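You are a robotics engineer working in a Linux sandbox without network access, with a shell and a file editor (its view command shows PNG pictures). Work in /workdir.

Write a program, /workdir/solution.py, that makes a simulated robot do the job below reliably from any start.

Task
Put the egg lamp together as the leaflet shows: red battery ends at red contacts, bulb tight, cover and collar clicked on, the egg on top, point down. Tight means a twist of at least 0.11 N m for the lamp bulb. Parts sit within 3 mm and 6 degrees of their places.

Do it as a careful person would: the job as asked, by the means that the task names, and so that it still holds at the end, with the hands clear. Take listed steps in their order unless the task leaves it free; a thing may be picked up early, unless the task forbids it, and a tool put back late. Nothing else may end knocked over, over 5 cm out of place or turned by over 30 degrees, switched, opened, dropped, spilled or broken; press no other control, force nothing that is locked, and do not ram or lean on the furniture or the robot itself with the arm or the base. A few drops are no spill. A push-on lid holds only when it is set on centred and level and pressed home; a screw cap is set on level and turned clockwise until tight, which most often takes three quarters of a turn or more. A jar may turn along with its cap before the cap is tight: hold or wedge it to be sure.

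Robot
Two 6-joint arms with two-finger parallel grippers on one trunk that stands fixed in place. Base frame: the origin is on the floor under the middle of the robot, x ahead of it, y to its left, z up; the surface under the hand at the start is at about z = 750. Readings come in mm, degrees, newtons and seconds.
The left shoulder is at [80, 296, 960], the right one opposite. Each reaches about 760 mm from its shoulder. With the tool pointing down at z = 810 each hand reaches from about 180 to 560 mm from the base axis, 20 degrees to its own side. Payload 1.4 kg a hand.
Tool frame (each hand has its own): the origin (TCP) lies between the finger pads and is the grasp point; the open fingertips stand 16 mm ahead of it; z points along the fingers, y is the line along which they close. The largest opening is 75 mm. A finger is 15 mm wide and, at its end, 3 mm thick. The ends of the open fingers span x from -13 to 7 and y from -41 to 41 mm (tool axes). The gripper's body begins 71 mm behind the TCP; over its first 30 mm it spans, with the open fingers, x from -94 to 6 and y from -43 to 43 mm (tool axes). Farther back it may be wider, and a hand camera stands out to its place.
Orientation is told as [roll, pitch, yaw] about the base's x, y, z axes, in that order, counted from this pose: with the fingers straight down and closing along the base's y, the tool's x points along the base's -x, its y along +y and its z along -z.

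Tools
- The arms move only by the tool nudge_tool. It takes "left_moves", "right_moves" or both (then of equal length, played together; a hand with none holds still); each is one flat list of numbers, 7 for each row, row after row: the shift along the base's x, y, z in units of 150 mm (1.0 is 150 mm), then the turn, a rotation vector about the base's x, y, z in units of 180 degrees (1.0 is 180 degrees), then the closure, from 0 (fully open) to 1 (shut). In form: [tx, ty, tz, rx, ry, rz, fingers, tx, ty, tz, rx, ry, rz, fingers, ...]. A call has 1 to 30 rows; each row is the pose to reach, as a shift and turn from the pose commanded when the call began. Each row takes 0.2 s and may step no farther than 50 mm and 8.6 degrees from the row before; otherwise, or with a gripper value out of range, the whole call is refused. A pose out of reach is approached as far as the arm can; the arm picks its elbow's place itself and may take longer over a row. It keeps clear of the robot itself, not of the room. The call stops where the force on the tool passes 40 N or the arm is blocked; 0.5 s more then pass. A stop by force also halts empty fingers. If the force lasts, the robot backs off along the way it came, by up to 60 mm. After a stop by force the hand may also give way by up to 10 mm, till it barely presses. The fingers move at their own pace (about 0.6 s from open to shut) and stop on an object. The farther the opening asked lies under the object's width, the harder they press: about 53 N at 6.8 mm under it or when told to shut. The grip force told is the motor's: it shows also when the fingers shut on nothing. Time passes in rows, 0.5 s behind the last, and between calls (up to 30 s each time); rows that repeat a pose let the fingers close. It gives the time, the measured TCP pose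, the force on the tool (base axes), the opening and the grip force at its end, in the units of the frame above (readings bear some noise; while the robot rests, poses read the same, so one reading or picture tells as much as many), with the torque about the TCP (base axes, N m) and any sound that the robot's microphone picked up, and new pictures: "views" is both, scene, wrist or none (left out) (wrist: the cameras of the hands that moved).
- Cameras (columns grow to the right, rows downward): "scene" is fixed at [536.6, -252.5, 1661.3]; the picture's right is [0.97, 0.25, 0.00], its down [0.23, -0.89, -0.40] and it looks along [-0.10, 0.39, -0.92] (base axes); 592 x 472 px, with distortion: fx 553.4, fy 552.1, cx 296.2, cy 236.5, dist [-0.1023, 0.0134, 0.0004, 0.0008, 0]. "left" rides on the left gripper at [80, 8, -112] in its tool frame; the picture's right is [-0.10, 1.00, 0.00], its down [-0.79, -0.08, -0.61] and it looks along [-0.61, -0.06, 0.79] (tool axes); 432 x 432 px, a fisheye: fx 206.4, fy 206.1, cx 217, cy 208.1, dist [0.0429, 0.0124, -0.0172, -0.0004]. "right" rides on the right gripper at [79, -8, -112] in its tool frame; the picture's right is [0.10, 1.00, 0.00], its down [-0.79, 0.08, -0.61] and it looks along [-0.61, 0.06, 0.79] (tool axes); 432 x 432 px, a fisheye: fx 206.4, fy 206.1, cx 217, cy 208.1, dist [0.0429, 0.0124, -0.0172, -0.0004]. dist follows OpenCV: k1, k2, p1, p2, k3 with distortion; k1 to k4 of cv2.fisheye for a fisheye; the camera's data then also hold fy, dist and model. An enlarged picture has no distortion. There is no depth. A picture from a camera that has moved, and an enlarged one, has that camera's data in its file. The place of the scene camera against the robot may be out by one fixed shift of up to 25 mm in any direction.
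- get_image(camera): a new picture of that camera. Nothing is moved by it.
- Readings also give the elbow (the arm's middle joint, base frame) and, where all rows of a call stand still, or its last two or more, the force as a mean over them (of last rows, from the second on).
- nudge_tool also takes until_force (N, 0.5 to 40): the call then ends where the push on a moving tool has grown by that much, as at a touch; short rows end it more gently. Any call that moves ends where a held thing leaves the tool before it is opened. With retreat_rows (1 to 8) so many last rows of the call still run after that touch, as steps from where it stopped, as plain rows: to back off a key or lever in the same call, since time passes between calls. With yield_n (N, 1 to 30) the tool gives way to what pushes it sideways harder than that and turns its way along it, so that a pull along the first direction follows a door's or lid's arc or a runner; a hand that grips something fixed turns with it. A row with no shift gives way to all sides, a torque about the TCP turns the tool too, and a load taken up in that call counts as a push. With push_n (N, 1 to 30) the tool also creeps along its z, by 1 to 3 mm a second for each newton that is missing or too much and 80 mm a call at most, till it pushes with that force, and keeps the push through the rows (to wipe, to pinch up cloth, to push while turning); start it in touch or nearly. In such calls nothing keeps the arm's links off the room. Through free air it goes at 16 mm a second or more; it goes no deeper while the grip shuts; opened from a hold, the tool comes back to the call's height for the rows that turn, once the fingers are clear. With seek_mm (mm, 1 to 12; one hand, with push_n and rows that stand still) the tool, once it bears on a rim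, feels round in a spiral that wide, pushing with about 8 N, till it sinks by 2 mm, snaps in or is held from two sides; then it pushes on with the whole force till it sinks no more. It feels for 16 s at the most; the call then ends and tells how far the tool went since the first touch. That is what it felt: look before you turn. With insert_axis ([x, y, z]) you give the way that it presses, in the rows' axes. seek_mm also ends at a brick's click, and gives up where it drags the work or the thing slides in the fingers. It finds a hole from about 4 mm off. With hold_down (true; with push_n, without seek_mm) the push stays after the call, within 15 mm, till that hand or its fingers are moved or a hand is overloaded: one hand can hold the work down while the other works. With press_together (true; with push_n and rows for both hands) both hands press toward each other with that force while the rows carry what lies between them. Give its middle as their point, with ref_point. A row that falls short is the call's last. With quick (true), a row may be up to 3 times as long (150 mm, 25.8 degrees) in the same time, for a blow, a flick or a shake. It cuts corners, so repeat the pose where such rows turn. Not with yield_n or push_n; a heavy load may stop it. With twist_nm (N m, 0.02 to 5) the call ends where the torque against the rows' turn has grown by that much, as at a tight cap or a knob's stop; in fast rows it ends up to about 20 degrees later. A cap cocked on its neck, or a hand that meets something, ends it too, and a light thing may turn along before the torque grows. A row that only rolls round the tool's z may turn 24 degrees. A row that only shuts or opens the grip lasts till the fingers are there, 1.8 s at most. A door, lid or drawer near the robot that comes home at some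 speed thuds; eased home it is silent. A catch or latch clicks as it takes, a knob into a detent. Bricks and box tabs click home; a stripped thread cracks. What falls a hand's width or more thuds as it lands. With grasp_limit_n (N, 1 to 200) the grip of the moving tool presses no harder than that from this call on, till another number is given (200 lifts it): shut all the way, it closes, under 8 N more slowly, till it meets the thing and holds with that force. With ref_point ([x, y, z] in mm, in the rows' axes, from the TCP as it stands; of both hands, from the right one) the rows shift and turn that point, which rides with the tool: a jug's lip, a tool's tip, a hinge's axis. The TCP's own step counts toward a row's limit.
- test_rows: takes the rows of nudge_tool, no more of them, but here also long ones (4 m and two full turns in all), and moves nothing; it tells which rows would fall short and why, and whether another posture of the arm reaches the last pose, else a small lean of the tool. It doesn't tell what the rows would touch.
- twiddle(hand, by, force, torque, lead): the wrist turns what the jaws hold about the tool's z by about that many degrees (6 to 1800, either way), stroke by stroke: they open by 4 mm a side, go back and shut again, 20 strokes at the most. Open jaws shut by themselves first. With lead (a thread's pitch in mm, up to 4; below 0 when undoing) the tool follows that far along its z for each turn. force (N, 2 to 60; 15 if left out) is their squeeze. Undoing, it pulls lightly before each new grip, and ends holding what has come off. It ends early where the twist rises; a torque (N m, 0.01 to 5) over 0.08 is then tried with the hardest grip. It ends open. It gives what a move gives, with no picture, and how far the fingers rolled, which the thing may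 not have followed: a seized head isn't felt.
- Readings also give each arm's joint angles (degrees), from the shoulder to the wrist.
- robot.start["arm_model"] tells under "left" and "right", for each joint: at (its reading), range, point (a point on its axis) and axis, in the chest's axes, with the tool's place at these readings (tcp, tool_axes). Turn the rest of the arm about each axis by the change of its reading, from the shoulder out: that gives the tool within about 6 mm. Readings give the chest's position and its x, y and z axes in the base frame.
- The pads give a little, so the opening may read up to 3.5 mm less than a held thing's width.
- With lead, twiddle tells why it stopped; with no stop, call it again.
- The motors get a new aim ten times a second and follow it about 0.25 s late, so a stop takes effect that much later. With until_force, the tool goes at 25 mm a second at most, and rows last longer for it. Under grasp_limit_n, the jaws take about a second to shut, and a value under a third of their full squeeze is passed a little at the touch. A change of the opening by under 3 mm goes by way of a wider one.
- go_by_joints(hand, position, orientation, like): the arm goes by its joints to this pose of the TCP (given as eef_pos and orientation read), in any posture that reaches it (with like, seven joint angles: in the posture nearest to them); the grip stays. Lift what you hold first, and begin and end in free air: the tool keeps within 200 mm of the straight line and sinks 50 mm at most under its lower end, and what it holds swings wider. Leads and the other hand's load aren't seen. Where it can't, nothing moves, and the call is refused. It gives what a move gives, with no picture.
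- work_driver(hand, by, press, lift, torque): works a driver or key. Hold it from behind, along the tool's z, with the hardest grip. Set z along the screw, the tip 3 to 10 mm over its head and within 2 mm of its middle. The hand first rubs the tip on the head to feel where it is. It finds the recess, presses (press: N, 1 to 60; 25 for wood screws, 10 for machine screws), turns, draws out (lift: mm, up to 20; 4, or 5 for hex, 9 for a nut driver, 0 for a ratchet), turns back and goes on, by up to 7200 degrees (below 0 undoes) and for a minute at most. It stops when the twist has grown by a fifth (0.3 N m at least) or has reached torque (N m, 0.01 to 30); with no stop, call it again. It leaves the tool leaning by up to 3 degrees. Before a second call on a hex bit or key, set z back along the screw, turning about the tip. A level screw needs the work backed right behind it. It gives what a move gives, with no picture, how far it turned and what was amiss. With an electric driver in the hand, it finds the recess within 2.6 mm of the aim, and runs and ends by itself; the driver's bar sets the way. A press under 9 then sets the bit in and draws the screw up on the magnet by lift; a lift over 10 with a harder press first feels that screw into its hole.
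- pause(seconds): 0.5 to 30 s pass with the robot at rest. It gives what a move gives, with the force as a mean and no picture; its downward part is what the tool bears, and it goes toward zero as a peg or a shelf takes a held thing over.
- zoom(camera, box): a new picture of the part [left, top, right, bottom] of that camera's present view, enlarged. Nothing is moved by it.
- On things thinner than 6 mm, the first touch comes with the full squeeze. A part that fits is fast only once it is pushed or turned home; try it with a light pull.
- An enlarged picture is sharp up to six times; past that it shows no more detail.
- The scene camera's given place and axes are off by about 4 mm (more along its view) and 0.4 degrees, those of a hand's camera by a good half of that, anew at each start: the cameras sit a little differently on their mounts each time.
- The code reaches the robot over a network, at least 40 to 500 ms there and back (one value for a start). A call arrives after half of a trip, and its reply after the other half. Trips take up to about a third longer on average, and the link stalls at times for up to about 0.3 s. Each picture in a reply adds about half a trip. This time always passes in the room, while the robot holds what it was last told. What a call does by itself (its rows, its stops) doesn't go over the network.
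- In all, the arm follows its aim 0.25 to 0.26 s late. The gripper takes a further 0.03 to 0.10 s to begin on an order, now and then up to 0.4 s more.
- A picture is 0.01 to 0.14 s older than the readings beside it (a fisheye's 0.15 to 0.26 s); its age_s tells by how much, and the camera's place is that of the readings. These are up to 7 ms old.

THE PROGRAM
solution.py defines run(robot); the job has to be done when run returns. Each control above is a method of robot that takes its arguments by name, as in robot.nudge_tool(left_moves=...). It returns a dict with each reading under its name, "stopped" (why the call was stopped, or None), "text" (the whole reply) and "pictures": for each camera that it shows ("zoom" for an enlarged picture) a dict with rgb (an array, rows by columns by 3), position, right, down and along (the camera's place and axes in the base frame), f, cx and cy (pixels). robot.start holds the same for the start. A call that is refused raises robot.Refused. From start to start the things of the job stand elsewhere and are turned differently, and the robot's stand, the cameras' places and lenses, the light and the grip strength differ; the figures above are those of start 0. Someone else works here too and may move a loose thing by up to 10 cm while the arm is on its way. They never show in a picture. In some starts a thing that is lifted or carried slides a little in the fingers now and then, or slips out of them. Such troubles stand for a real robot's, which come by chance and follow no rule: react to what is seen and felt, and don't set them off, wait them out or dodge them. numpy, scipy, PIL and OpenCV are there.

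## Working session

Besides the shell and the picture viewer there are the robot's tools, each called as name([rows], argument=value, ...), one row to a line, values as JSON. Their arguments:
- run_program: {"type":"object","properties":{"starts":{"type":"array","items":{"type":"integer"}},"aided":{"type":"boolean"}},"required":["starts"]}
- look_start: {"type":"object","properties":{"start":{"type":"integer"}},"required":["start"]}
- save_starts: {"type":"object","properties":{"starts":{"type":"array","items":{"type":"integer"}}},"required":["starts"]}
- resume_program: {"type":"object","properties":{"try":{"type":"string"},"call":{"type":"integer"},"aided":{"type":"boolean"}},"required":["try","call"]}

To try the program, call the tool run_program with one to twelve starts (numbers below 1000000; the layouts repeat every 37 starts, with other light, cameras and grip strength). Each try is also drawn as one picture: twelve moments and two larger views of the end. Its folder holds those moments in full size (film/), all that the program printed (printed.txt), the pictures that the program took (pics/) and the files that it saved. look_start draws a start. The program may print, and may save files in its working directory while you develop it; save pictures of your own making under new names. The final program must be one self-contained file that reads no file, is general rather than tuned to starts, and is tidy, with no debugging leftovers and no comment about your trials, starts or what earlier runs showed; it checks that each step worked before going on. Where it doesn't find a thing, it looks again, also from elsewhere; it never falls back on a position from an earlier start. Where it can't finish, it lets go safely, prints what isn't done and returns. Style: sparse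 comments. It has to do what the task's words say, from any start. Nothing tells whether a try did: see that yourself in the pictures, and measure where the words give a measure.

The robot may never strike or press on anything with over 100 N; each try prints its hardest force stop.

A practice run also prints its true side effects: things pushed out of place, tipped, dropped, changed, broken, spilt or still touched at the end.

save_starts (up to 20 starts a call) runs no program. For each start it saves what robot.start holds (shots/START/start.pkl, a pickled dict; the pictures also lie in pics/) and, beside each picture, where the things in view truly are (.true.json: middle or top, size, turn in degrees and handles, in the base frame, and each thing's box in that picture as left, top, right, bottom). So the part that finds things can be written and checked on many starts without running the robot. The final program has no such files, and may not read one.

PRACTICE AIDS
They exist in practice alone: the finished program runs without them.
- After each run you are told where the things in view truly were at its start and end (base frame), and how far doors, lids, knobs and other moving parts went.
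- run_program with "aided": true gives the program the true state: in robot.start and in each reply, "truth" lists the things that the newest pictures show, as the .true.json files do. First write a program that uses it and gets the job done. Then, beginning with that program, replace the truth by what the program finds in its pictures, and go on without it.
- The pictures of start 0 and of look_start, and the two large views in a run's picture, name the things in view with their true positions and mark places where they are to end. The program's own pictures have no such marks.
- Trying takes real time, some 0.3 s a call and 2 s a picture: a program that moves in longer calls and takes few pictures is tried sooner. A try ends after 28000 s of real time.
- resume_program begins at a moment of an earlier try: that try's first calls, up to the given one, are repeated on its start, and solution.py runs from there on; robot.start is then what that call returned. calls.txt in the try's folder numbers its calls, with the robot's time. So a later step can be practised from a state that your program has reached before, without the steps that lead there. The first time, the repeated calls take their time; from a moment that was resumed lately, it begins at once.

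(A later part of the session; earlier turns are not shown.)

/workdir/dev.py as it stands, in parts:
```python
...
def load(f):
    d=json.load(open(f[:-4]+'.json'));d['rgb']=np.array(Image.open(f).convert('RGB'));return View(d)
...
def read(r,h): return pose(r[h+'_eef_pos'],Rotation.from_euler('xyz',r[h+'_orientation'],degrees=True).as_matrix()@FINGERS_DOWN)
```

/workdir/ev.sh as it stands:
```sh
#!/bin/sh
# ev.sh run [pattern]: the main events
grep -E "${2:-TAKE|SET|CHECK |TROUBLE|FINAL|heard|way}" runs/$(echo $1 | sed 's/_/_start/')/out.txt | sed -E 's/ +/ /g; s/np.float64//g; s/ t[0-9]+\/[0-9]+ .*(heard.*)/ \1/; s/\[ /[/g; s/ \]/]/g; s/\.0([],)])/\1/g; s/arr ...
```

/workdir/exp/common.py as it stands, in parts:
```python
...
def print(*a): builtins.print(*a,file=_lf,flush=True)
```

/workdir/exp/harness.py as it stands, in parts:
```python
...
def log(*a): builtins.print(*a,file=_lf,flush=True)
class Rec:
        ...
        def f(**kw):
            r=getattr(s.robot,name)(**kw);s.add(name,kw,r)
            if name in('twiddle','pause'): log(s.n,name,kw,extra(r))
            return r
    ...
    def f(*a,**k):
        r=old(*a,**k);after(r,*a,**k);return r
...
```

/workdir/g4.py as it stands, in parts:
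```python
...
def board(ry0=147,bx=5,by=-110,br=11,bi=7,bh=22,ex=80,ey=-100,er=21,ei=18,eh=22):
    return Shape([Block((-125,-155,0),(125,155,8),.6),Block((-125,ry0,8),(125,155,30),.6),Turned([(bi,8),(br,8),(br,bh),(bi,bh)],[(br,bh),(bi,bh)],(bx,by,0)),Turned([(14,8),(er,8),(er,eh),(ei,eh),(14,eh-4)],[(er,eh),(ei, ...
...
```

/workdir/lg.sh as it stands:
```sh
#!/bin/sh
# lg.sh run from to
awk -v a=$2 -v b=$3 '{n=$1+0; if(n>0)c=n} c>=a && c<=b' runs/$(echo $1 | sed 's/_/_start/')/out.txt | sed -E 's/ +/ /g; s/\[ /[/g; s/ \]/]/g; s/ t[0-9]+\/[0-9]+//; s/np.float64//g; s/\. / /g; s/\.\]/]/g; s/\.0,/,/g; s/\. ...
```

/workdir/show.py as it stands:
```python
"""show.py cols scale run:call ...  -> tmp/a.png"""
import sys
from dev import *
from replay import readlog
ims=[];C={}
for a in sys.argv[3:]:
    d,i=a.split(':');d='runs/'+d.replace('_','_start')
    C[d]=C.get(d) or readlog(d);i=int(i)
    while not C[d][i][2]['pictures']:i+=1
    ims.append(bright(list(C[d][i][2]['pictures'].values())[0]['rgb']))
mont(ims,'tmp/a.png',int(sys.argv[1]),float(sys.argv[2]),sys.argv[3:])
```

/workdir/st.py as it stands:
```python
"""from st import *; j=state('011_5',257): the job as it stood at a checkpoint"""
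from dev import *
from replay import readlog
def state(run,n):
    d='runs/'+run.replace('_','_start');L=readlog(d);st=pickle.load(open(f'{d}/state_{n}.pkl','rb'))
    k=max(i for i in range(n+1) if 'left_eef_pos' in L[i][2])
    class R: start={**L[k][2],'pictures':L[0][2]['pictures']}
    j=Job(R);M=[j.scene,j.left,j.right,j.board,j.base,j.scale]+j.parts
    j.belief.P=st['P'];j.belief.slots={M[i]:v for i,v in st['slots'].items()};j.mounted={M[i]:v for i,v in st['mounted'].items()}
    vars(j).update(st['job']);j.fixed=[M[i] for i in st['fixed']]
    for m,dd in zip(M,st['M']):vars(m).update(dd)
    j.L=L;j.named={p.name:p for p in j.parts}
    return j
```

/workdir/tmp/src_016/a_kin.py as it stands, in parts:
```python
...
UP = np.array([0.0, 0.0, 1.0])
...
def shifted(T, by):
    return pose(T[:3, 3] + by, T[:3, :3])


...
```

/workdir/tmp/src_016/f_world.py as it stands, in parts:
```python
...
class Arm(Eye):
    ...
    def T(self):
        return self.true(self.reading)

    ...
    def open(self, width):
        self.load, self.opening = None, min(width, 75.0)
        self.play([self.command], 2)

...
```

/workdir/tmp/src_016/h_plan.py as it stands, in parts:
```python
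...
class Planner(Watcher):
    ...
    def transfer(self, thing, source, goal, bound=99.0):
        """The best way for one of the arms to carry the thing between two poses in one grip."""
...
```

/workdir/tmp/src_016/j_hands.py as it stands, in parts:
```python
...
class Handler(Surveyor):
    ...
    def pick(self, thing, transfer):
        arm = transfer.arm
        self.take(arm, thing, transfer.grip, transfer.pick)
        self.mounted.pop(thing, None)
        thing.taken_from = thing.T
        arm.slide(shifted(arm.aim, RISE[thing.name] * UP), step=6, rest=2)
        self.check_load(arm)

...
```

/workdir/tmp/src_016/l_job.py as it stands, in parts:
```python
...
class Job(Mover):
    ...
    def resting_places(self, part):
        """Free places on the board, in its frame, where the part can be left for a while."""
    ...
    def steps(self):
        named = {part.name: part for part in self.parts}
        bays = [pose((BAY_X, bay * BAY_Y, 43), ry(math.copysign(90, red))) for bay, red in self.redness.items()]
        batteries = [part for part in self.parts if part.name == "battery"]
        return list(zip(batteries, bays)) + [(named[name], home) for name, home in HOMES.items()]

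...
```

run_program(starts=[37,38,40,41,43,44,45,48,49,50,51,55], aided=true)

```text
start 37: the program ran to its end; ended at 1237 s after 504 calls; force stops 0; side effects: candler egg on the floor; picture: runs/016_start37/film.png
truly, at the start (base frame, mm): egg lamp base middle [619.0, -14.0, 774.0], turned 12.0 degrees; battery middle [261.0, 98.0, 774.0], turned -43.0 degrees; battery middle [302.0, 141.0, 774.0], turned -43.0 degrees; lamp chimney middle [482.0, 169.0, 797.0], turned 32.0 degrees; lens middle [406.0, 205.0, 769.0], turned -117.0 degrees; white duck egg middle [365.0, -34.0, 789.0], turned 71.0 degrees; battery cover middle [325.0, 261.0, 781.0], turned -49.0 degrees; lamp bulb middle [355.0, 58.0, 784.0], turned 56.0 degrees; rubber collar middle [455.0, 70.0, 769.0], turned -43.0 degrees; lamp parts board middle [400.0, 128.0, 765.0], turned -43.0 degrees; egg lamp leaflet middle [723.0, 277.0, 883.0], turned -48.0 degrees
truly, at the end (base frame, mm): egg lamp base middle [472.0, -148.0, 774.0], turned 117.0 degrees; battery middle [511.0, -176.0, 793.0], turned 116.0 degrees; battery middle [472.0, -195.0, 793.0], turned -63.0 degrees; lamp chimney middle [454.0, -111.0, 817.0], turned -97.0 degrees; lens middle [453.0, -111.0, 856.0], turned -148.0 degrees; white duck egg middle [538.0, -198.0, 22.0], turned 10.0 degrees; battery cover middle [491.0, -186.0, 804.0], turned -63.0 degrees; lamp bulb middle [453.0, -111.0, 807.0], turned -149.0 degrees; rubber collar middle [454.0, -111.0, 868.0], turned -42.0 degrees; wide aluminium pot middle [115.0, 805.0, 838.0], turned -45.0 degrees; lamp parts board middle [400.0, 129.0, 765.0], turned -43.0 degrees
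truly, parts that move: kitchen scale tare button slides from 0 (shut) to 2 (open) mm: -0 at the start, -0 to -0 on the way, -0 at the end; timer dial turns from 0 (shut) to 355 (open) degrees: 0 at the start, 0 to 0 on the way, 0 at the end
FAILED the egg is not to be found

start 38: the program ran to its end; ended at 954 s after 431 calls; force stops 0; side effects: none; picture: runs/016_start38/film.png
truly, at the start (base frame, mm): egg lamp base middle [642.0, -62.0, 774.0], turned -142.0 degrees; battery middle [262.0, 91.0, 774.0], turned -46.0 degrees; battery middle [305.0, 133.0, 774.0], turned -46.0 degrees; lamp chimney middle [471.0, 209.0, 797.0], turned -40.0 degrees; lens middle [390.0, 56.0, 769.0], turned 121.0 degrees; white duck egg middle [352.0, -34.0, 789.0], turned 100.0 degrees; battery cover middle [396.0, 268.0, 784.0], turned -156.0 degrees; lamp bulb middle [326.0, 35.0, 784.0], turned -46.0 degrees; rubber collar middle [502.0, 114.0, 769.0], turned 169.0 degrees; lamp parts board middle [402.0, 116.0, 765.0], turned -46.0 degrees; egg lamp leaflet middle [689.0, 287.0, 883.0], turned -41.0 degrees
truly, at the end (base frame, mm): egg lamp base middle [481.0, -121.0, 774.0], turned -139.0 degrees; lamp chimney middle [449.0, -149.0, 817.0], turned -65.0 degrees; lens middle [449.0, -150.0, 856.0], turned 90.0 degrees; white duck egg middle [450.0, -149.0, 897.0], turned 80.0 degrees; battery cover middle [513.0, -94.0, 804.0], turned -139.0 degrees; rubber collar middle [449.0, -149.0, 868.0], turned 137.0 degrees; partly peeled egg middle [158.0, 807.0, 884.0], turned 32.0 degrees; wide aluminium pot middle [115.0, 805.0, 838.0], turned -45.0 degrees; lamp parts board middle [401.0, 116.0, 765.0], turned -46.0 degrees
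truly, parts that move: timer dial turns from 0 (shut) to 355 (open) degrees: 0 at the start, 0 to 0 on the way, 0 at the end; kitchen scale tare button slides from 0 (shut) to 2 (open) mm: -0 at the start, -0 to -0 on the way, -0 at the end

start 40: the program ran to its end; ended at 1259 s after 538 calls; force stops 0; side effects: none; picture: runs/016_start40/film.png
truly, at the start (base frame, mm): egg lamp base middle [658.0, -38.0, 774.0], turned -144.0 degrees; battery middle [282.0, 160.0, 774.0], turned -58.0 degrees; battery middle [333.0, 191.0, 774.0], turned -58.0 degrees; lamp chimney middle [553.0, 169.0, 797.0], turned 127.0 degrees; lens middle [392.0, 135.0, 769.0], turned -22.0 degrees; white duck egg middle [387.0, -72.0, 772.0], turned 67.0 degrees; battery cover middle [400.0, 258.0, 784.0], turned -81.0 degrees; lamp bulb middle [289.0, 87.0, 784.0], turned 103.0 degrees; rubber collar middle [462.0, 83.0, 769.0], turned -58.0 degrees; lamp parts board middle [424.0, 154.0, 765.0], turned -58.0 degrees; egg lamp leaflet middle [722.0, 320.0, 883.0], turned -45.0 degrees
truly, at the end (base frame, mm): egg lamp base middle [480.0, -104.0, 774.0], turned 138.0 degrees; lamp chimney middle [449.0, -76.0, 817.0], turned 104.0 degrees; lens middle [449.0, -76.0, 856.0], turned -23.0 degrees; white duck egg middle [381.0, 33.0, 790.0], turned -149.0 degrees; battery cover middle [511.0, -132.0, 804.0], turned -42.0 degrees; rubber collar middle [529.0, 62.0, 767.0], turned -89.0 degrees; lamp parts board middle [424.0, 154.0, 765.0], turned -58.0 degrees; wide aluminium pot middle [151.0, 840.0, 838.0], turned -45.0 degrees
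truly, parts that move: timer dial turns from 0 (shut) to 355 (open) degrees: 0 at the start, 0 to 0 on the way, 0 at the end; kitchen scale tare button slides from 0 (shut) to 2 (open) mm: -0 at the start, -0 to -0 on the way, -0 at the end
FAILED the collar is not to be found

start 41: the program ran to its end; ended at 623 s after 253 calls; force stops 0; side effects: none; picture: runs/016_start41/film.png
truly, at the start (base frame, mm): egg lamp base middle [642.0, -97.0, 774.0], turned 29.0 degrees; battery middle [283.0, 84.0, 774.0], turned -44.0 degrees; battery middle [325.0, 128.0, 774.0], turned -44.0 degrees; lamp chimney middle [509.0, 136.0, 797.0], turned 54.0 degrees; lens middle [471.0, 222.0, 769.0], turned -74.0 degrees; white duck egg middle [390.0, -56.0, 789.0], turned 32.0 degrees; battery cover middle [387.0, 289.0, 782.0], turned 15.0 degrees; lamp bulb middle [317.0, 18.0, 784.0], turned -152.0 degrees; rubber collar middle [495.0, 25.0, 769.0], turned -69.0 degrees; lamp parts board middle [422.0, 114.0, 765.0], turned -44.0 degrees; egg lamp leaflet middle [716.0, 263.0, 883.0], turned -35.0 degrees
truly, at the end (base frame, mm): egg lamp base middle [499.0, -142.0, 774.0], turned 128.0 degrees; lamp chimney middle [734.0, -128.0, 776.0], turned -45.0 degrees; lens middle [471.0, 222.0, 769.0], turned -74.0 degrees; white duck egg middle [390.0, -56.0, 789.0], turned 32.0 degrees; battery cover middle [525.0, -176.0, 804.0], turned -52.0 degrees; lamp bulb middle [473.0, -109.0, 808.0], turned 6.0 degrees; rubber collar middle [495.0, 25.0, 769.0], turned -69.0 degrees; wide aluminium pot middle [186.0, 804.0, 838.0], turned -45.0 degrees; lamp parts board middle [422.0, 114.0, 765.0], turned -44.0 degrees
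truly, parts that move: kitchen scale tare button slides from 0 (shut) to 2 (open) mm: -0 at the start, -0 to -0 on the way, -0 at the end; timer dial turns from 0 (shut) to 355 (open) degrees: 0 at the start, 0 to 0 on the way, 0 at the end
FAILED no hand can bring the chimney to its place

start 43: the program ran to its end; ended at 1246 s after 499 calls; force stops 0; side effects: none; picture: runs/016_start43/film.png
truly, at the start (base frame, mm): egg lamp base middle [634.0, -53.0, 774.0], turned 34.0 degrees; battery middle [269.0, 80.0, 774.0], turned -43.0 degrees; battery middle [310.0, 124.0, 774.0], turned -43.0 degrees; lamp chimney middle [438.0, 120.0, 797.0], turned 76.0 degrees; lens middle [482.0, 211.0, 769.0], turned 100.0 degrees; white duck egg middle [426.0, -43.0, 789.0], turned 87.0 degrees; battery cover middle [340.0, 237.0, 783.0], turned 83.0 degrees; lamp bulb middle [366.0, 34.0, 784.0], turned -23.0 degrees; rubber collar middle [490.0, 45.0, 769.0], turned 73.0 degrees; lamp parts board middle [408.0, 112.0, 765.0], turned -43.0 degrees; egg lamp leaflet middle [707.0, 273.0, 883.0], turned -44.0 degrees
truly, at the end (base frame, mm): egg lamp base middle [497.0, -142.0, 774.0], turned 43.0 degrees; lamp chimney middle [528.0, -113.0, 817.0], turned 45.0 degrees; lens middle [527.0, -113.0, 856.0], turned 19.0 degrees; white duck egg middle [528.0, -113.0, 897.0], turned 19.0 degrees; battery cover middle [467.0, -171.0, 804.0], turned 43.0 degrees; rubber collar middle [528.0, -113.0, 868.0], turned 45.0 degrees; wide aluminium pot middle [115.0, 805.0, 838.0], turned -45.0 degrees; lamp parts board middle [407.0, 111.0, 765.0], turned -43.0 degrees
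truly, parts that move: kitchen scale tare button slides from 0 (shut) to 2 (open) mm: -0 at the start, -0 to -0 on the way, -0 at the end; timer dial turns from 0 (shut) to 355 (open) degrees: 0 at the start, 0 to 0 on the way, 0 at the end

start 44: the program ran to its end; ended at 1016 s after 444 calls; force stops 0; side effects: none; picture: runs/016_start44/film.png
truly, at the start (base frame, mm): egg lamp base middle [653.0, -72.0, 774.0], turned -102.0 degrees; battery middle [257.0, 42.0, 774.0], turned -47.0 degrees; battery middle [301.0, 83.0, 774.0], turned -47.0 degrees; lamp chimney middle [530.0, 84.0, 797.0], turned -33.0 degrees; lens middle [361.0, 38.0, 769.0], turned 60.0 degrees; white duck egg middle [378.0, -63.0, 790.0], turned -47.0 degrees; battery cover middle [374.0, 251.0, 781.0], turned 20.0 degrees; lamp bulb middle [323.0, -36.0, 784.0], turned -35.0 degrees; rubber collar middle [448.0, 1.0, 769.0], turned -47.0 degrees; lamp parts board middle [397.0, 63.0, 765.0], turned -47.0 degrees
truly, at the end (base frame, mm): egg lamp base middle [519.0, -151.0, 774.0], turned -144.0 degrees; battery middle [540.0, -109.0, 793.0], turned -144.0 degrees; battery middle [566.0, -145.0, 793.0], turned 36.0 degrees; lamp chimney middle [485.0, -176.0, 817.0], turned -52.0 degrees; lens middle [485.0, -176.0, 856.0], turned 33.0 degrees; white duck egg middle [485.0, -176.0, 897.0], turned 1.0 degrees; battery cover middle [553.0, -127.0, 804.0], turned 36.0 degrees; lamp bulb middle [485.0, -176.0, 808.0], turned -4.0 degrees; rubber collar middle [485.0, -176.0, 868.0], turned -58.0 degrees; partly peeled egg middle [194.0, 772.0, 884.0], turned 32.0 degrees; wide aluminium pot middle [151.0, 769.0, 838.0], turned -45.0 degrees;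 speckled boiled egg middle [254.0, 815.0, 860.0], turned 127.0 degrees
truly, parts that move: timer dial turns from 0 (shut) to 355 (open) degrees: 0 at the start, 0 to 0 on the way, 0 at the end; kitchen scale tare button slides from 0 (shut) to 2 (open) mm: -0 at the start, -0 to -0 on the way, -0 at the end

start 45: the program ran to its end; ended at 1055 s after 401 calls; force stops 0; side effects: none; picture: runs/016_start45/film.png
truly, at the start (base frame, mm): egg lamp base middle [695.0, -25.0, 774.0], turned -19.0 degrees; battery middle [299.0, 57.0, 774.0], turned -43.0 degrees; battery middle [340.0, 101.0, 774.0], turned -43.0 degrees; lamp chimney middle [520.0, 123.0, 797.0], turned -102.0 degrees; lens middle [427.0, 71.0, 769.0], turned -43.0 degrees; white duck egg middle [431.0, -80.0, 789.0], turned -43.0 degrees; battery cover middle [385.0, 185.0, 784.0], turned -98.0 degrees; lamp bulb middle [342.0, -11.0, 784.0], turned -163.0 degrees; rubber collar middle [493.0, 31.0, 769.0], turned -43.0 degrees; lamp parts board middle [437.0, 89.0, 765.0], turned -43.0 degrees; egg lamp leaflet middle [746.0, 255.0, 883.0], turned -49.0 degrees
truly, at the end (base frame, mm): egg lamp base middle [554.0, -176.0, 774.0], turned 135.0 degrees; battery middle [599.0, -189.0, 793.0], turned 135.0 degrees; battery middle [568.0, -220.0, 793.0], turned -45.0 degrees; lamp chimney middle [569.0, -52.0, 777.0], turned -138.0 degrees; lens middle [427.0, 71.0, 769.0], turned -43.0 degrees; white duck egg middle [431.0, -80.0, 789.0], turned -43.0 degrees; battery cover middle [584.0, -206.0, 804.0], turned 135.0 degrees; lamp bulb middle [524.0, -146.0, 808.0], turned -1.0 degrees; rubber collar middle [493.0, 31.0, 769.0], turned -43.0 degrees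; wide aluminium pot middle [186.0, 805.0, 838.0], turned -45.0 degrees
truly, parts that move: kitchen scale tare button slides from 0 (shut) to 2 (open) mm: -0 at the start, -0 to -0 on the way, -0 at the end; timer dial turns from 0 (shut) to 355 (open) degrees: 0 at the start, 0 to 0 on the way, 0 at the end
FAILED the chimney is not to be found

start 48: the program ran to its end; ended at 1362 s after 569 calls; force stops 0; side effects: candler egg on the floor; picture: runs/016_start48/film.png
truly, at the start (base frame, mm): egg lamp base middle [643.0, -142.0, 774.0], turned -108.0 degrees; battery middle [319.0, 24.0, 774.0], turned -42.0 degrees; battery middle [359.0, 69.0, 774.0], turned -42.0 degrees; lamp chimney middle [600.0, 91.0, 797.0], turned -147.0 degrees; lens middle [521.0, 129.0, 769.0], turned 53.0 degrees; white duck egg middle [413.0, -106.0, 789.0], turned 152.0 degrees; battery cover middle [430.0, 177.0, 784.0], turned -63.0 degrees; lamp bulb middle [387.0, -27.0, 784.0], turned -42.0 degrees; rubber collar middle [513.0, 2.0, 769.0], turned -42.0 degrees; lamp parts board middle [457.0, 59.0, 765.0], turned -42.0 degrees
truly, at the end (base frame, mm): egg lamp base middle [522.0, -217.0, 774.0], turned 152.0 degrees; lamp chimney middle [486.0, -197.0, 817.0], turned -180.0 degrees; lens middle [486.0, -198.0, 856.0], turned 1.0 degrees; white duck egg middle [869.0, -686.0, 23.0], turned 149.0 degrees; battery cover middle [559.0, -237.0, 804.0], turned -28.0 degrees; rubber collar middle [486.0, -197.0, 868.0], turned -59.0 degrees; partly peeled egg middle [229.0, 737.0, 884.0], turned 32.0 degrees; wide aluminium pot middle [186.0, 734.0, 838.0], turned -45.0 degrees; speckled boiled egg middle [289.0, 779.0, 860.0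], turned 127.0 degrees
truly, parts that move: timer dial turns from 0 (shut) to 355 (open) degrees: 0 at the start, 0 to 0 on the way, 0 at the end; kitchen scale tare button slides from 0 (shut) to 2 (open) mm: -0 at the start, -0 to -0 on the way, -0 at the end
FAILED the egg is not to be found

start 49: the program ran to its end; ended at 1263 s after 547 calls; force stops 0; side effects: none; picture: runs/016_start49/film.png
truly, at the start (base frame, mm): egg lamp base middle [708.0, -8.0, 774.0], turned 35.0 degrees; battery middle [355.0, 108.0, 774.0], turned -45.0 degrees; battery middle [398.0, 150.0, 774.0], turned -45.0 degrees; lamp chimney middle [583.0, 147.0, 797.0], turned -50.0 degrees; lens middle [484.0, 117.0, 769.0], turned -45.0 degrees; white duck egg middle [525.0, 2.0, 789.0], turned -124.0 degrees; battery cover middle [346.0, 309.0, 776.0], turned 124.0 degrees; lamp bulb middle [438.0, 67.0, 784.0], turned -10.0 degrees; rubber collar middle [548.0, 74.0, 769.0], turned -45.0 degrees; lamp parts board middle [495.0, 135.0, 765.0], turned -45.0 degrees
truly, at the end (base frame, mm): egg lamp base middle [564.0, -138.0, 774.0], turned 120.0 degrees; battery middle [605.0, -164.0, 793.0], turned 120.0 degrees; lamp chimney middle [542.0, -101.0, 817.0], turned -88.0 degrees; lens middle [542.0, -101.0, 856.0], turned -54.0 degrees; white duck egg middle [542.0, -101.0, 897.0], turned -128.0 degrees; battery cover middle [585.0, -174.0, 804.0], turned 120.0 degrees; lamp bulb middle [542.0, -102.0, 808.0], turned -44.0 degrees; rubber collar middle [542.0, -101.0, 868.0], turned -39.0 degrees; partly peeled egg middle [265.0, 843.0, 884.0], turned 32.0 degrees; wide aluminium pot middle [222.0, 840.0, 838.0], turned -45.0 degrees
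truly, parts that move: kitchen scale tare button slides from 0 (shut) to 2 (open) mm: -0 at the start, -0 to -0 on the way, -0 at the end; timer dial turns from 0 (shut) to 355 (open) degrees: 0 at the start, 0 to 0 on the way, 0 at the end

start 50: the program ran to its end; ended at 1435 s after 466 calls; force stops 0; side effects: none; picture: runs/016_start50/film.png
truly, at the start (base frame, mm): egg lamp base middle [598.0, 13.0, 774.0], turned 164.0 degrees; battery middle [290.0, 204.0, 774.0], turned -44.0 degrees; battery middle [331.0, 248.0, 774.0], turned -44.0 degrees; lamp chimney middle [580.0, 254.0, 797.0], turned -1.0 degrees; lens middle [374.0, 378.0, 766.0], turned 166.0 degrees; white duck egg middle [418.0, 107.0, 790.0], turned -43.0 degrees; battery cover middle [472.0, 317.0, 784.0], turned 37.0 degrees; lamp bulb middle [356.0, 151.0, 784.0], turned -44.0 degrees; rubber collar middle [483.0, 176.0, 769.0], turned -44.0 degrees; lamp parts board middle [429.0, 235.0, 765.0], turned -43.0 degrees
truly, at the end (base frame, mm): egg lamp base middle [490.0, -40.0, 774.0], turned 142.0 degrees; battery middle [509.0, -83.0, 793.0], turned -38.0 degrees; battery middle [345.0, 211.0, 783.0], turned 77.0 degrees; lamp chimney middle [580.0, 254.0, 797.0], turned -1.0 degrees; lens middle [374.0, 378.0, 766.0], turned 166.0 degrees; white duck egg middle [418.0, 107.0, 790.0], turned -43.0 degrees; battery cover middle [472.0, 317.0, 784.0], turned 37.0 degrees; lamp bulb middle [356.0, 152.0, 784.0], turned -43.0 degrees; rubber collar middle [483.0, 176.0, 769.0], turned -44.0 degrees; lamp parts board middle [429.0, 235.0, 765.0], turned -43.0 degrees; boiled egg middle [146.0, 834.0, 857.0], turned -151.0 degrees; boiled egg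 middle [189.0, 844.0, 857.0], turned 115.0 degrees; boiled egg middle [105.0, 852.0, 850.0], turned -52.0 degrees
truly, parts that move: timer dial turns from 0 (shut) to 355 (open) degrees: 0 at the start, 0 to 0 on the way, 0 at the end; kitchen scale tare button slides from 0 (shut) to 2 (open) mm: -0 at the start, -0 to -0 on the way, -0 at the end
FAILED the battery is not to be found

start 51: the program ran to its end; ended at 349 s after 116 calls; force stops 0; side effects: candler egg on the floor; picture: runs/016_start51/film.png
truly, at the start (base frame, mm): egg lamp base middle [646.0, -102.0, 774.0], turned -160.0 degrees; battery middle [320.0, 72.0, 774.0], turned -45.0 degrees; battery middle [363.0, 115.0, 774.0], turned -45.0 degrees; lamp chimney middle [554.0, 101.0, 797.0], turned 131.0 degrees; lens middle [283.0, 181.0, 761.0], turned -76.0 degrees; white duck egg middle [550.0, -186.0, 772.0], turned 100.0 degrees; battery cover middle [491.0, 179.0, 784.0], turned -68.0 degrees; lamp bulb middle [367.0, -39.0, 776.0], turned 144.0 degrees; rubber collar middle [472.0, 38.0, 769.0], turned -110.0 degrees; lamp parts board middle [460.0, 99.0, 765.0], turned -45.0 degrees
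truly, at the end (base frame, mm): egg lamp base middle [646.0, -102.0, 774.0], turned -160.0 degrees; battery middle [320.0, 72.0, 774.0], turned -45.0 degrees; battery middle [363.0, 115.0, 774.0], turned -45.0 degrees; lamp chimney middle [554.0, 101.0, 797.0], turned 131.0 degrees; lens middle [283.0, 181.0, 761.0], turned -76.0 degrees; white duck egg middle [746.0, -14.0, 22.0], turned 123.0 degrees; battery cover middle [491.0, 179.0, 784.0], turned -68.0 degrees; lamp bulb middle [367.0, -39.0, 776.0], turned 144.0 degrees; rubber collar middle [472.0, 38.0, 769.0], turned -110.0 degrees; partly peeled egg middle [230.0, 807.0, 884.0], turned 32.0 degrees; wide aluminium pot middle [186.0, 804.0, 838.0], turned -45.0 degrees; speckled boiled egg middle [290.0, 850.0, 860.0], turned 127.0 degrees
truly, parts that move: kitchen scale tare button slides from 0 (shut) to 2 (open) mm: -0 at the start, -0 to -0 on the way, -0 at the end; timer dial turns from 0 (shut) to 355 (open) degrees: 0 at the start, 0 to 0 on the way, 0 at the end
FAILED the egg is not to be found

start 55: the program ran to its end; ended at 970 s after 460 calls; force stops 0; side effects: none; picture: runs/016_start55/film.png
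truly, at the start (base frame, mm): egg lamp base middle [595.0, -75.0, 774.0], turned -120.0 degrees; battery middle [244.0, 70.0, 774.0], turned -45.0 degrees; battery middle [287.0, 113.0, 774.0], turned -45.0 degrees; lamp chimney middle [515.0, 89.0, 797.0], turned 76.0 degrees; lens middle [438.0, 127.0, 769.0], turned -136.0 degrees; white duck egg middle [425.0, -160.0, 772.0], turned -58.0 degrees; battery cover middle [344.0, 253.0, 782.0], turned 130.0 degrees; lamp bulb middle [363.0, -1.0, 784.0], turned 121.0 degrees; rubber collar middle [457.0, 19.0, 769.0], turned 55.0 degrees; lamp parts board middle [384.0, 97.0, 765.0], turned -45.0 degrees; egg lamp leaflet middle [676.0, 242.0, 883.0], turned -54.0 degrees
truly, at the end (base frame, mm): egg lamp base middle [490.0, -163.0, 774.0], turned 148.0 degrees; battery middle [536.0, -166.0, 793.0], turned 148.0 degrees; battery middle [513.0, -203.0, 793.0], turned -32.0 degrees; lamp chimney middle [455.0, -140.0, 817.0], turned 61.0 degrees; lens middle [455.0, -141.0, 856.0], turned -159.0 degrees; white duck egg middle [455.0, -141.0, 897.0], turned -93.0 degrees; battery cover middle [526.0, -185.0, 804.0], turned -32.0 degrees; lamp bulb middle [455.0, -140.0, 808.0], turned -85.0 degrees; rubber collar middle [455.0, -140.0, 868.0], turned 43.0 degrees; boiled egg middle [130.0, 689.0, 851.0], turned -171.0 degrees; boiled egg middle [84.0, 692.0, 860.0], turned -56.0 degrees; boiled egg middle [-10.0, 710.0, 848.0], turned 171.0 degrees; wide aluminium pot middle [116.0, 804.0, 838.0], turned -45.0 degrees; lamp parts board middle [384.0, 97.0, 765.0], turned -45.0 degrees
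truly, parts that move: timer dial turns from 0 (shut) to 355 (open) degrees: 0 at the start, 0 to 0 on the way, 0 at the end; kitchen scale tare button slides from 0 (shut) to 2 (open) mm: -0 at the start, -0 to -0 on the way, -0 at the end
```

```bash
cd /workdir; for f in runs/01[0-6]_start*/out.txt; do awk -v f=$f '/TAKE/{t=$3" "$4} /left the tool/ && / at \[/{print f, t, $0}' $f; done | sed -E 's/ +/ /g; s/runs.//; s/.out.txt//; s/q \[.*stopped in/ /; s/\(.*//' ; for s in 37 38 40 41 43 44 45 48 49 50 51 55; do echo "== $s"; ./ev.sh 016_$s "DROP|TROUBLE|FAILED" 70 | grep -v "TROUBLE dropped" | uniq -f1 | tr '\n' ';'; echo; done; grep -h SINK runs/016*/out.txt | grep "\[" | awk '{print $3,$(NF-1),$NF}' | sort | uniq -c | tr '\n' ';' | sed -E 's/ +/ /g'
```

```text
== 37
 86 DROP battery [498.4 -162. 828.9]; 235 DROP chimney [438.5 -97.8 848.3]; 237 TROUBLE stopped in row 4 (left hand): the held thing left the too; 251 TROUBLE the chimney does not lie as expected; 385 DROP egg [352.8 -19.3 940.7]; 406 TROUBLE the egg is not to be found;FAILED the egg is not to be found;
== 38
 66 DROP battery [490.6 -90.9 828.4]; 187 DROP chimney [469.3 159.1 991.9]; 252 DROP lens [382.8 44.9 891.5]; 373 TROUBLE the collar does not sit right;
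== 40
 92 DROP battery [369.1 194.3 825.9]; 107 TROUBLE the battery is not to be found; 229 DROP bulb [304. 103.4 865.6]; 376 DROP lens [404.3 139.5 895.9]; 443 DROP collar [466.5 27.7 909.4]; 463 TROUBLE the collar is not to be found;FAILED the collar is not to be found;
== 41
 55 DROP battery [498.9 -166.6 827.4]; 218 DROP chimney [505.1 57.1 904.1]; 239 TROUBLE the left arm falls short; 241 TROUBLE no hand can bring the chimney to its place;FAILED no hand can bring the chimney to its place;
== 43
 61 DROP battery [357.7 24.8 848.9]; 96 TROUBLE the battery does not lie as expected; 162 DROP cover [434.7 -183. 840.4]; 206 DROP bulb [497. -125. 839.6]; 294 DROP chimney [448.8 41.5 886.1]; 360 DROP lens [429.8 63.6 789.8]; 475 DROP egg [495.7 -123.9 920.1]; 485 TROUBLE the egg is not to be found;
== 44
 65 TROUBLE stopped in row 8 (right hand): the held thing left the too; 108 DROP cover [340.2 133.2 804.7]; 154 DROP bulb [387.6 -77.9 882.4]; 170 TROUBLE the right arm falls short; 410 TROUBLE stopped in row 12 (right hand): the held thing left the t;
== 45
 288 DROP chimney [537.5 -6.8 887.5]; 310 TROUBLE the chimney is not to be found;FAILED the chimney is not to be found;
== 48
 70 DROP battery [417.7 -33.3 848.9]; 156 DROP cover [509.6 64. 850.2]; 283 DROP chimney [608.4 89.7 845.6]; 358 TROUBLE the lens is not to be found; 486 DROP egg [479.2 -161.4 928.5]; 505 TROUBLE the egg is not to be found;FAILED the egg is not to be found;
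== 49
 32 DROP egg [485.6 18.4 813.4]; 143 TROUBLE the cover is not to be found; 160 DROP cover [474. 275.8 819.3];
== 50
 147 TROUBLE no hand can bring the battery to its place; 385 TROUBLE the battery is not to be found;FAILED the battery is not to be found;
== 51
 35 DROP egg [517.9 -117.2 824.8]; 52 TROUBLE the egg is not to be found;FAILED the egg is not to be found;
== 55
 62 TROUBLE stopped in row 8 (right hand): the held thing left the too; 95 TROUBLE the battery does not sit right; 271 DROP chimney [464.3 -126. 848.2]; 273 TROUBLE stopped in row 4 (right hand): the held thing left the to;
 32 chimney True 1; 5 collar False 9; 13 collar True 1; 4 collar True 2; 1 collar True 3; 1 collar True 4; 1 collar True 5; 2 collar True 7; 1 collar True 8; 2 lens False 9; 17 lens True 1; 7 lens True 2; 2 lens True 4; 1 lens True 6; 1 lens True 7; 2 lens True 8;
```

```bash
cd /workdir; cat > slips.py <<'E'
# natural slip-outs: where the hand was, and where the thing came to rest
import glob,re,sys,pickle
for d in sorted(g for a in sys.argv[1:] for g in glob.glob(f'runs/{a}_start*')):
    try:T=open(d+'/out.txt').read().split('\n')
    except: continue
    th=None;L=None;drop=-9
    for i,l in enumerate(T):
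        if ' TAKE ' in l:th=l.split()[2];n0=int(l.split()[0])
        if ' DROP ' in l:drop=int(l.split()[0])
        if 'TROUBLE' in l and 'left the tool' in l and int(l.split()[0])>drop+3:
            n=int(l.split()[0])
            if L is None:
                L=[];f=open(d+'/log.pkl','rb')
                while 1:
                    try:a,b,c=pickle.load(f);c.pop('pictures');L.append((a,b,c))
                    except EOFError:break
            h='left' if 'left hand' in l else 'right'
            nxt=next((x for x in T[i:] if 'search '+th in x or 'CHECK '+th in x),'')
            print(d[5:],n,n-n0,th,l.split()[5],len(L[n][1][h+'_moves'])//7,L[n][2][h+'_eef_pos'],'->',nxt[nxt.lower().find('true ['):][:60])
E
python3 slips.py 01[0-6]; ./lg.sh 016_50 60 150 170 | grep -vE " [lr] [0-9]+ at" | head -70
```

```text
012_start1 45 9 battery 8 30 [305.5, 136.1, 858.0] -> true [308.0, 130.0, 774.0] t34 y-45.0
012_start1 228 8 chimney 14 23 [366.0, 105.2, 859.6] -> true [424.0, 157.0, 797.0] t0 y-54.0
012_start4 286 8 collar 8 26 [499.2, 16.0, 893.4] -> true [498.0, 27.0, 769.0] t0 y-67.0
012_start8 85 8 battery 10 30 [310.6, 45.5, 873.5] -> true [299.0, 57.0, 774.0] t11 y-42.0
012_start8 269 8 chimney 13 20 [434.8, 141.4, 862.7] -> true [497.0, 125.0, 797.0] t0 y-101.0
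012_start8 398 8 egg 10 30 [428.3, -46.0, 932.8] -> true [392.0, 406.0, 773.0] t91 y24.0
014_start17 328 19 egg 6 9 [511.3, -122.7, 938.2] -> TRUE [([40.8, -4.3, 147.0], 22, 99.0)]
014_start2 398 19 egg 9 11 [491.3, -102.5, 940.4] -> TRUE [([41.7, -2.9, 147.0], 15, 22.0)]
016_start44 65 7 battery 8 8 [250.8, 58.7, 819.5] -> true [257.0, 44.0, 774.0] t25 y-47.0
016_start44 410 9 egg 12 27 [378.4, -61.2, 942.1] -> true [462.0, -76.0, 772.0] t74 y93.0
016_start55 62 6 battery 8 8 [291.7, 101.5, 811.5] -> true [286.0, 113.0, 774.0] t11 y-46.0
 60 SINK battery 6 True 1
 60 SET battery at [-42.5 22.7 42.2] want [-42 22 43]
 63 sight right base True [0.85, 0.85, 0.85] d[-0.2 -1.5 -0.2 0 0.1 -0.1] |err [1.4 -0.4 0.5] tilt 0.0 true [490, -40, 774] t0 y142.0
 63 sight right battery True [0.7, 0.67, 0.67] d[0.3 0.6 0.1 0.9 1.4 0.6] |err [2.5 -0.8 -0.7] tilt 91.5 true [509, -83, 793] t11 y-38.0
 63 CHECK battery [-42.3 22.1 42.3] [-57.3 -0.4 -1.5] TRUE [([-41.4, 22.2, 43], 11, -180.0)]
CHECKPOINT battery 63
 65 stock [0.71, 0.73, 0.85, 0.63, 0.87, 0.84, 0.77, 0.72]
 65 TAKE battery left 26 cost 0.4 lean 110 tilt 20 44
 67 sight left battery True [0.84, 0.84, 0.75] d[-0.6 -1.3 -0.3 0.6 0.6 0.3] |err [0.2 -2.3 0.2] tilt 90.6 true [331, 248, 774] t11 y-44.0
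 69 sight left battery True [0.84, 0.84, 0.84] d[-0.3 -0.6 0.2 0 -0.1 -0.1] |err [-0 -2.9 0.4] tilt 90.5 true [331, 248, 774] t11 y-44.0
 72 load True [0.89] d[-0.3 0.4 0.9 -0.1 -0.1 0.1] in hand [-1.1 0.1 9.6] [-53.9 0.1 19.5] |err [0.5 -2.2 0.8] tilt 90.5 true [331, 248, 802] t12 y-44.0
 74 load True [0.87] d[-0.2 -0.3 -0.2 0.4 0.4 -0.5] in hand [-1.1 -0.3 9.8] [-53.7 -0.3 20] |err [-0.2 -3 1.2] tilt 90.8 true [354, 203, 793] t12 y-44.0
 74 sight left board True [0.8, 0.79, 0.72] d[-0.3 -2.3 0.5 0.1 -0.1 0.2] |err [0 0 0] tilt 0.0 true [429, 235, 765] t0 y-43.0
 76 load True [0.84] d[0 -0.2 -0.1 -0 -0 -0.4] in hand [-1.2 -0.5 10] [-53.7 -0.7 20] |err [0.5 -1.2 -0] tilt 90.3 true [353, 202, 787] t12 y-43.0
 76 sight left board True [0.83, 0.83] d[0 -0.2 0.1 0.1 -0.1 -0] |err [-0 0 0] tilt 0.0 true [429, 235, 765] t0 y-43.0
 78 SINK battery 4 True 1
 79 SINK battery 6 True 1
 79 SET battery at [-30.8 -75.7 22.2] want [-30 -75 23]
 81 TAKE battery left 26 cost 0.9 lean 110 tilt 20 33
 83 sight left battery True [0.83, 0.83, 0.83] d[-0.3 -0.3 -1.3 -0 0 0.8] |err [1.5 -0.7 0] tilt 90.3 true [353, 201, 771] t11 y-43.0
 85 sight left battery True [0.87, 0.87, 0.87] d[-0.1 -0.1 0.5 -0 -0 0.1] |err [1.4 -0.8 0.5] tilt 90.2 true [353, 201, 771] t11 y-43.0
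 88 load True [0.89] d[-0.3 0.3 -0 0 -0 -1.3] in hand [-1.4 0 10.1] [-53.9 -0.6 19.6] |err [1.6 -0.6 0.8] tilt 90.5 true [352, 200, 800] t12 y-44.0
 90 load True [0.86] d[-0.2 -0.2 -0.1 0.6 0.7 -0.5] in hand [-1.3 -0.3 10.2] [-53.5 -1.2 20.4] |err [1.1 0.9 0.7] tilt 91.3 true [353, 200, 794] t12 y-44.0
 90 sight left board True [0.79, 0.79, 0.74] d[0.1 1.5 -0.2 0.1 -0 0.2] |err [0 0 0] tilt 0.0 true [429, 235, 765] t0 y-43.0
 92 load True [0.86] d[-0 -0.2 -0.2 -0.2 -0.2 -0.1] in hand [-1.4 -0.4 10.5] [-53.6 -1.3 20.2] |err [0.5 -0.9 -0.1] tilt 90.3 true [354, 202, 788] t11 y-43.0
 92 sight left board True [0.82, 0.82] d[-0 0 0.1 -0 -0 0.1] |err [0 0 0] tilt 0.0 true [429, 235, 765] t0 y-43.0
 94 SINK battery 4 True 1
 95 SINK battery 6 True 1
 95 SET battery at [-30.7 -74.8 21.9] want [-30 -75 23]
 97 TAKE battery left 26 cost 0.9 lean 110 tilt 20 33
 99 sight left battery True [0.83, 0.83, 0.83] d[-0.4 -1.4 -0.7 -0 -0 0.5] |err [1.1 -2.1 0.3] tilt 90.4 true [354, 202, 771] t11 y-43.0
 101 sight left battery True [0.86, 0.86, 0.86] d[-0.4 0.5 0.5 -0.1 -0.1 0.1] |err [0.8 -1.7 0.7] tilt 90.3 true [354, 202, 771] t11 y-43.0
 104 load True [0.91] d[-0.7 0.7 -0.4 0.1 0 -0.4] in hand [0.1 0.1 10] [-53.8 -0.2 19.6] |err [1.6 -0.6 0.7] tilt 90.4 true [351, 201, 799] t12 y-43.0
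 106 load True [0.88] d[-0.2 -0.3 -0.2 0.4 0.5 -0.6] in hand [0.1 -0.3 10.2] [-53.6 -0.8 20.2] |err [0.7 -0.9 0.7] tilt 91.1 true [353, 201, 794] t12 y-43.0
 106 sight left board True [0.8, 0.8, 0.8] d[0.1 -0.6 0.1 0.1 -0 -0.2] |err [0 -0 0] tilt 0.0 true [429, 235, 765] t0 y-43.0
 108 load True [0.85] d[0.3 -0.4 -0.7 -0.4 -0.4 -0.1] in hand [-0.1 -0.4 11] [-53.8 -0.9 19.7] |err [1.3 -0 -0.2] tilt 89.7 true [353, 201, 786] t12 y-43.0
 108 sight left board True [0.8, 0.8] d[-0.1 0.5 -0 -0 -0 0.1] |err [0 0 0] tilt 0.0 true [429, 235, 765] t0 y-43.0
 110 SINK battery 4 True 1
 111 SINK battery 6 True 1
 111 SET battery at [-31.8 -75.2 21.5] want [-30 -75 23]
 113 TAKE battery left 26 cost 0.9 lean 110 tilt 20 33
 115 sight left battery True [0.82, 0.82, 0.82] d[-0.5 0.4 0.3 0 0.1 0.8] |err [1 0.1 0.7] tilt 90.3 true [353, 202, 771] t11 y-43.0
 117 sight left battery True [0.89] d[-0.7 -1.2 -0.3 0.1 0.1 -0.2] |err [0.4 -1 0.5] tilt 90.4 true [353, 202, 771] t11 y-43.0
 121 load True [0.92] d[-0.1 0.2 -0.2 -0.1 -0 -0.1] in hand [-0.6 0.1 10.4] [-53.8 0 19.7] |err [0.5 -1.7 1.7] tilt 90.5 true [352, 203, 798] t11 y-43.0
 123 load True [0.89] d[-0.1 -0.4 -0.3 0.5 0.5 -0.6] in hand [-0.6 -0.3 10.8] [-53.6 -0.6 20.4] |err [1.4 -0.7 0.1] tilt 90.9 true [353, 201, 794] t11 y-43.0
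 123 sight left board True [0.79, 0.79, 0.79] d[0.2 -0.9 -0 0.1 -0 -0.2] |err [0 0 0] tilt 0.0 true [429, 235, 765] t0 y-43.0
 125 load True [0.86] d[-0.2 -0.1 0.1 0.3 0.3 -0.3] in hand [-0.6 -0.5 10.7] [-53.4 -0.9 20.8] |err [0.2 -0.5 0.4] tilt 90.8 true [353, 201, 787] t11 y-43.0
 125 sight left board True [0.82, 0.82] d[-0.3 -0.3 0.2 0 -0 0] |err [0 0 0] tilt 0.0 true [429, 235, 765] t0 y-43.0
 127 SINK battery 4 True 1
 128 SINK battery 6 True 1
 128 SET battery at [-31.5 -75.1 21.5] want [-30 -75 23]
 130 TAKE battery left 26 cost 0.9 lean 110 tilt 20 33
 132 sight left battery True [0.83, 0.83, 0.83] d[-0.1 -1.2 -0.6 -0 0 0.6] |err [1.7 -0.6 -0] tilt 90.4 true [353, 201, 771] t11 y-43.0
 134 sight left battery True [0.87, 0.87, 0.87] d[-0.2 0.1 0.6 -0.1 -0.1 0.1] |err [1.4 -0.5 0.5] tilt 90.3 true [353, 201, 771] t11 y-43.0
 137 load True [0.91, 0.71, 0.44] d[-0.9 0.8 -0.4 -0.1 -0.1 -0.5] in hand [-0.5 -0 10] [-53.9 0.2 19.5] |err [1.8 -0.2 1.4] tilt 90.4 true [352, 201, 798] t12 y-43.0
 139 load True [0.83] d[-0.2 -0.4 -0.3 0.1 0.1 -0.4] in hand [-0.5 -0.4 10.4] [-53.8 -0.2 19.7] |err [0.9 0.8 0.7] tilt 90.3 true [354, 200, 792] t12 y-43.0
 139 sight left board True [0.81, 0.8, 0.8] d[0.3 0.9 0.2 0.1 -0.1 0.1] |err [0 0 0] tilt 0.0 true [429, 235, 765] t0 y-43.0
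 141 load True [0.82] d[-0 -0 0.2 0.4 0.4 -0.5] in hand [-0.6 -0.4 10.2] [-53.6 -0.6 20.2] |err [0.5 -0.7 0.3] tilt 90.8 true [354, 201, 787] t12 y-43.0
 141 sight left board True [0.83, 0.83] d[-0.2 -0.3 -0.2 -0 0 -0] |err [-0 0 0] tilt 0.0 true [429, 235, 765] t0 y-43.0
 143 SINK battery 4 True 1
 144 SINK battery 6 True 1
 144 SET battery at [-32 -76 21.4] want [-30 -75 23]
 147 TROUBLE no hand can bring the battery to its place
 150 TAKE battery left 26 cost 0.9 lean 110 tilt 20 33
```

```bash
cd /workdir; cat > tmp/q.py <<'E'
from st import *
j=state('016_50',63);b=j.parts[2];home=dict(j.steps())[b];goal=j.base.T@home
print(j.base.T[:3,3],goal[:3,3],b.T[:3,3],j.right.errors)
t=j.transfer(b,b.T,goal);print('direct',t.cost,t.arm and t.arm.name)
for place in j.resting_places(b):
    T=j.board.T@place
    o=[j.transfer(b,shifted(T,d*UP),goal) for d in(0,-1.5)];f=j.transfer(b,b.T,T)
    print(place[:3,3],place[:3,2],T[:3,3],[(round(x.cost,1),x.arm and x.arm.name,x.arm and round(x.pick.cost,1)) for x in o],round(f.cost,1))
E
./py tmp/q.py; ./lg.sh 016_50 25 60 170 | grep -E "TAKE|way"; ./py show.py 3 1 016_50:65 016_50:83 016_50:380
```

```text
[497.84 -58.51 749.99] [544.48 -67.07 792.99] [340.96 230.44 774.47] [  0.2    0.45  -0.31  -1.7    1.72   2.91  -0.74 -17.58   2.28   0.1    0.08   1.69  -0.03  -0.03  -0.01]
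direct 99.0 None
[ -45. -105.   33.] [0. 0. 1.] [333.22 172.5  783.  ] [(np.float64(10.4), 'left', np.float64(7.1)), (np.float64(10.9), 'left', np.float64(7.5))] 99.0
[ -45. -105.   33.] [ 0.  0. -1.] [333.22 172.5  783.  ] [(99.0, None, None), (99.0, None, None)] 17.1
[ 30. -75.  33.] [0. 0. 1.] [408.24 142.55 783.  ] [(99.0, None, None), (99.0, None, None)] 99.0
[ 30. -75.  33.] [ 0.  0. -1.] [408.24 142.55 783.  ] [(99.0, None, None), (99.0, None, None)] 99.0
[  0. -75.  23.] [1. 0. 0.] [386.5  163.22 773.  ] [(99.0, None, None), (99.0, None, None)] 4.4
[  0. -75.  23.] [-1.  0.  0.] [386.5  163.22 773.  ] [(np.float64(6.2), 'left', np.float64(4.4)), (np.float64(6.2), 'left', np.float64(4.4))] 99.0
[-30. -75.  23.] [1. 0. 0.] [364.76 183.9  773.  ] [(np.float64(8.0), 'right', np.float64(5.1)), (99.0, None, None)] 1.3
[-30. -75.  23.] [0.5  0.87 0.  ] [364.76 183.9  773.  ] [(99.0, None, None), (99.0, None, None)] 0.9
[-30. -75.  23.] [-1.  0.  0.] [364.76 183.9  773.  ] [(np.float64(3.2), 'left', np.float64(1.4)), (np.float64(3.6), 'left', np.float64(1.8))] 99.0
[-30. -75.  23.] [-0.5  -0.87  0.  ] [364.76 183.9  773.  ] [(np.float64(5.5), 'left', np.float64(3.7)), (np.float64(5.7), 'left', np.float64(3.9))] 99.0
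[-30. -75.  33.] [0. 0. 1.] [364.76 183.9  783.  ] [(99.0, None, None), (99.0, None, None)] 99.0
[-30. -75.  33.] [ 0.  0. -1.] [364.76 183.9  783.  ] [(99.0, None, None), (99.0, None, None)] 99.0
 way 7.3 (array([484.5, -65.3]), 164, 134)
 way 7.3 (array([484.5, -65.3]), 164, 134)
 30 TAKE base right 47 cost 1.9 lean 35 tilt 35 65
 way 7.7 (array([488.1, -61.3]), 141, 141)
 44 TAKE battery right 26 cost 1.9 lean 90 tilt 10 44
```

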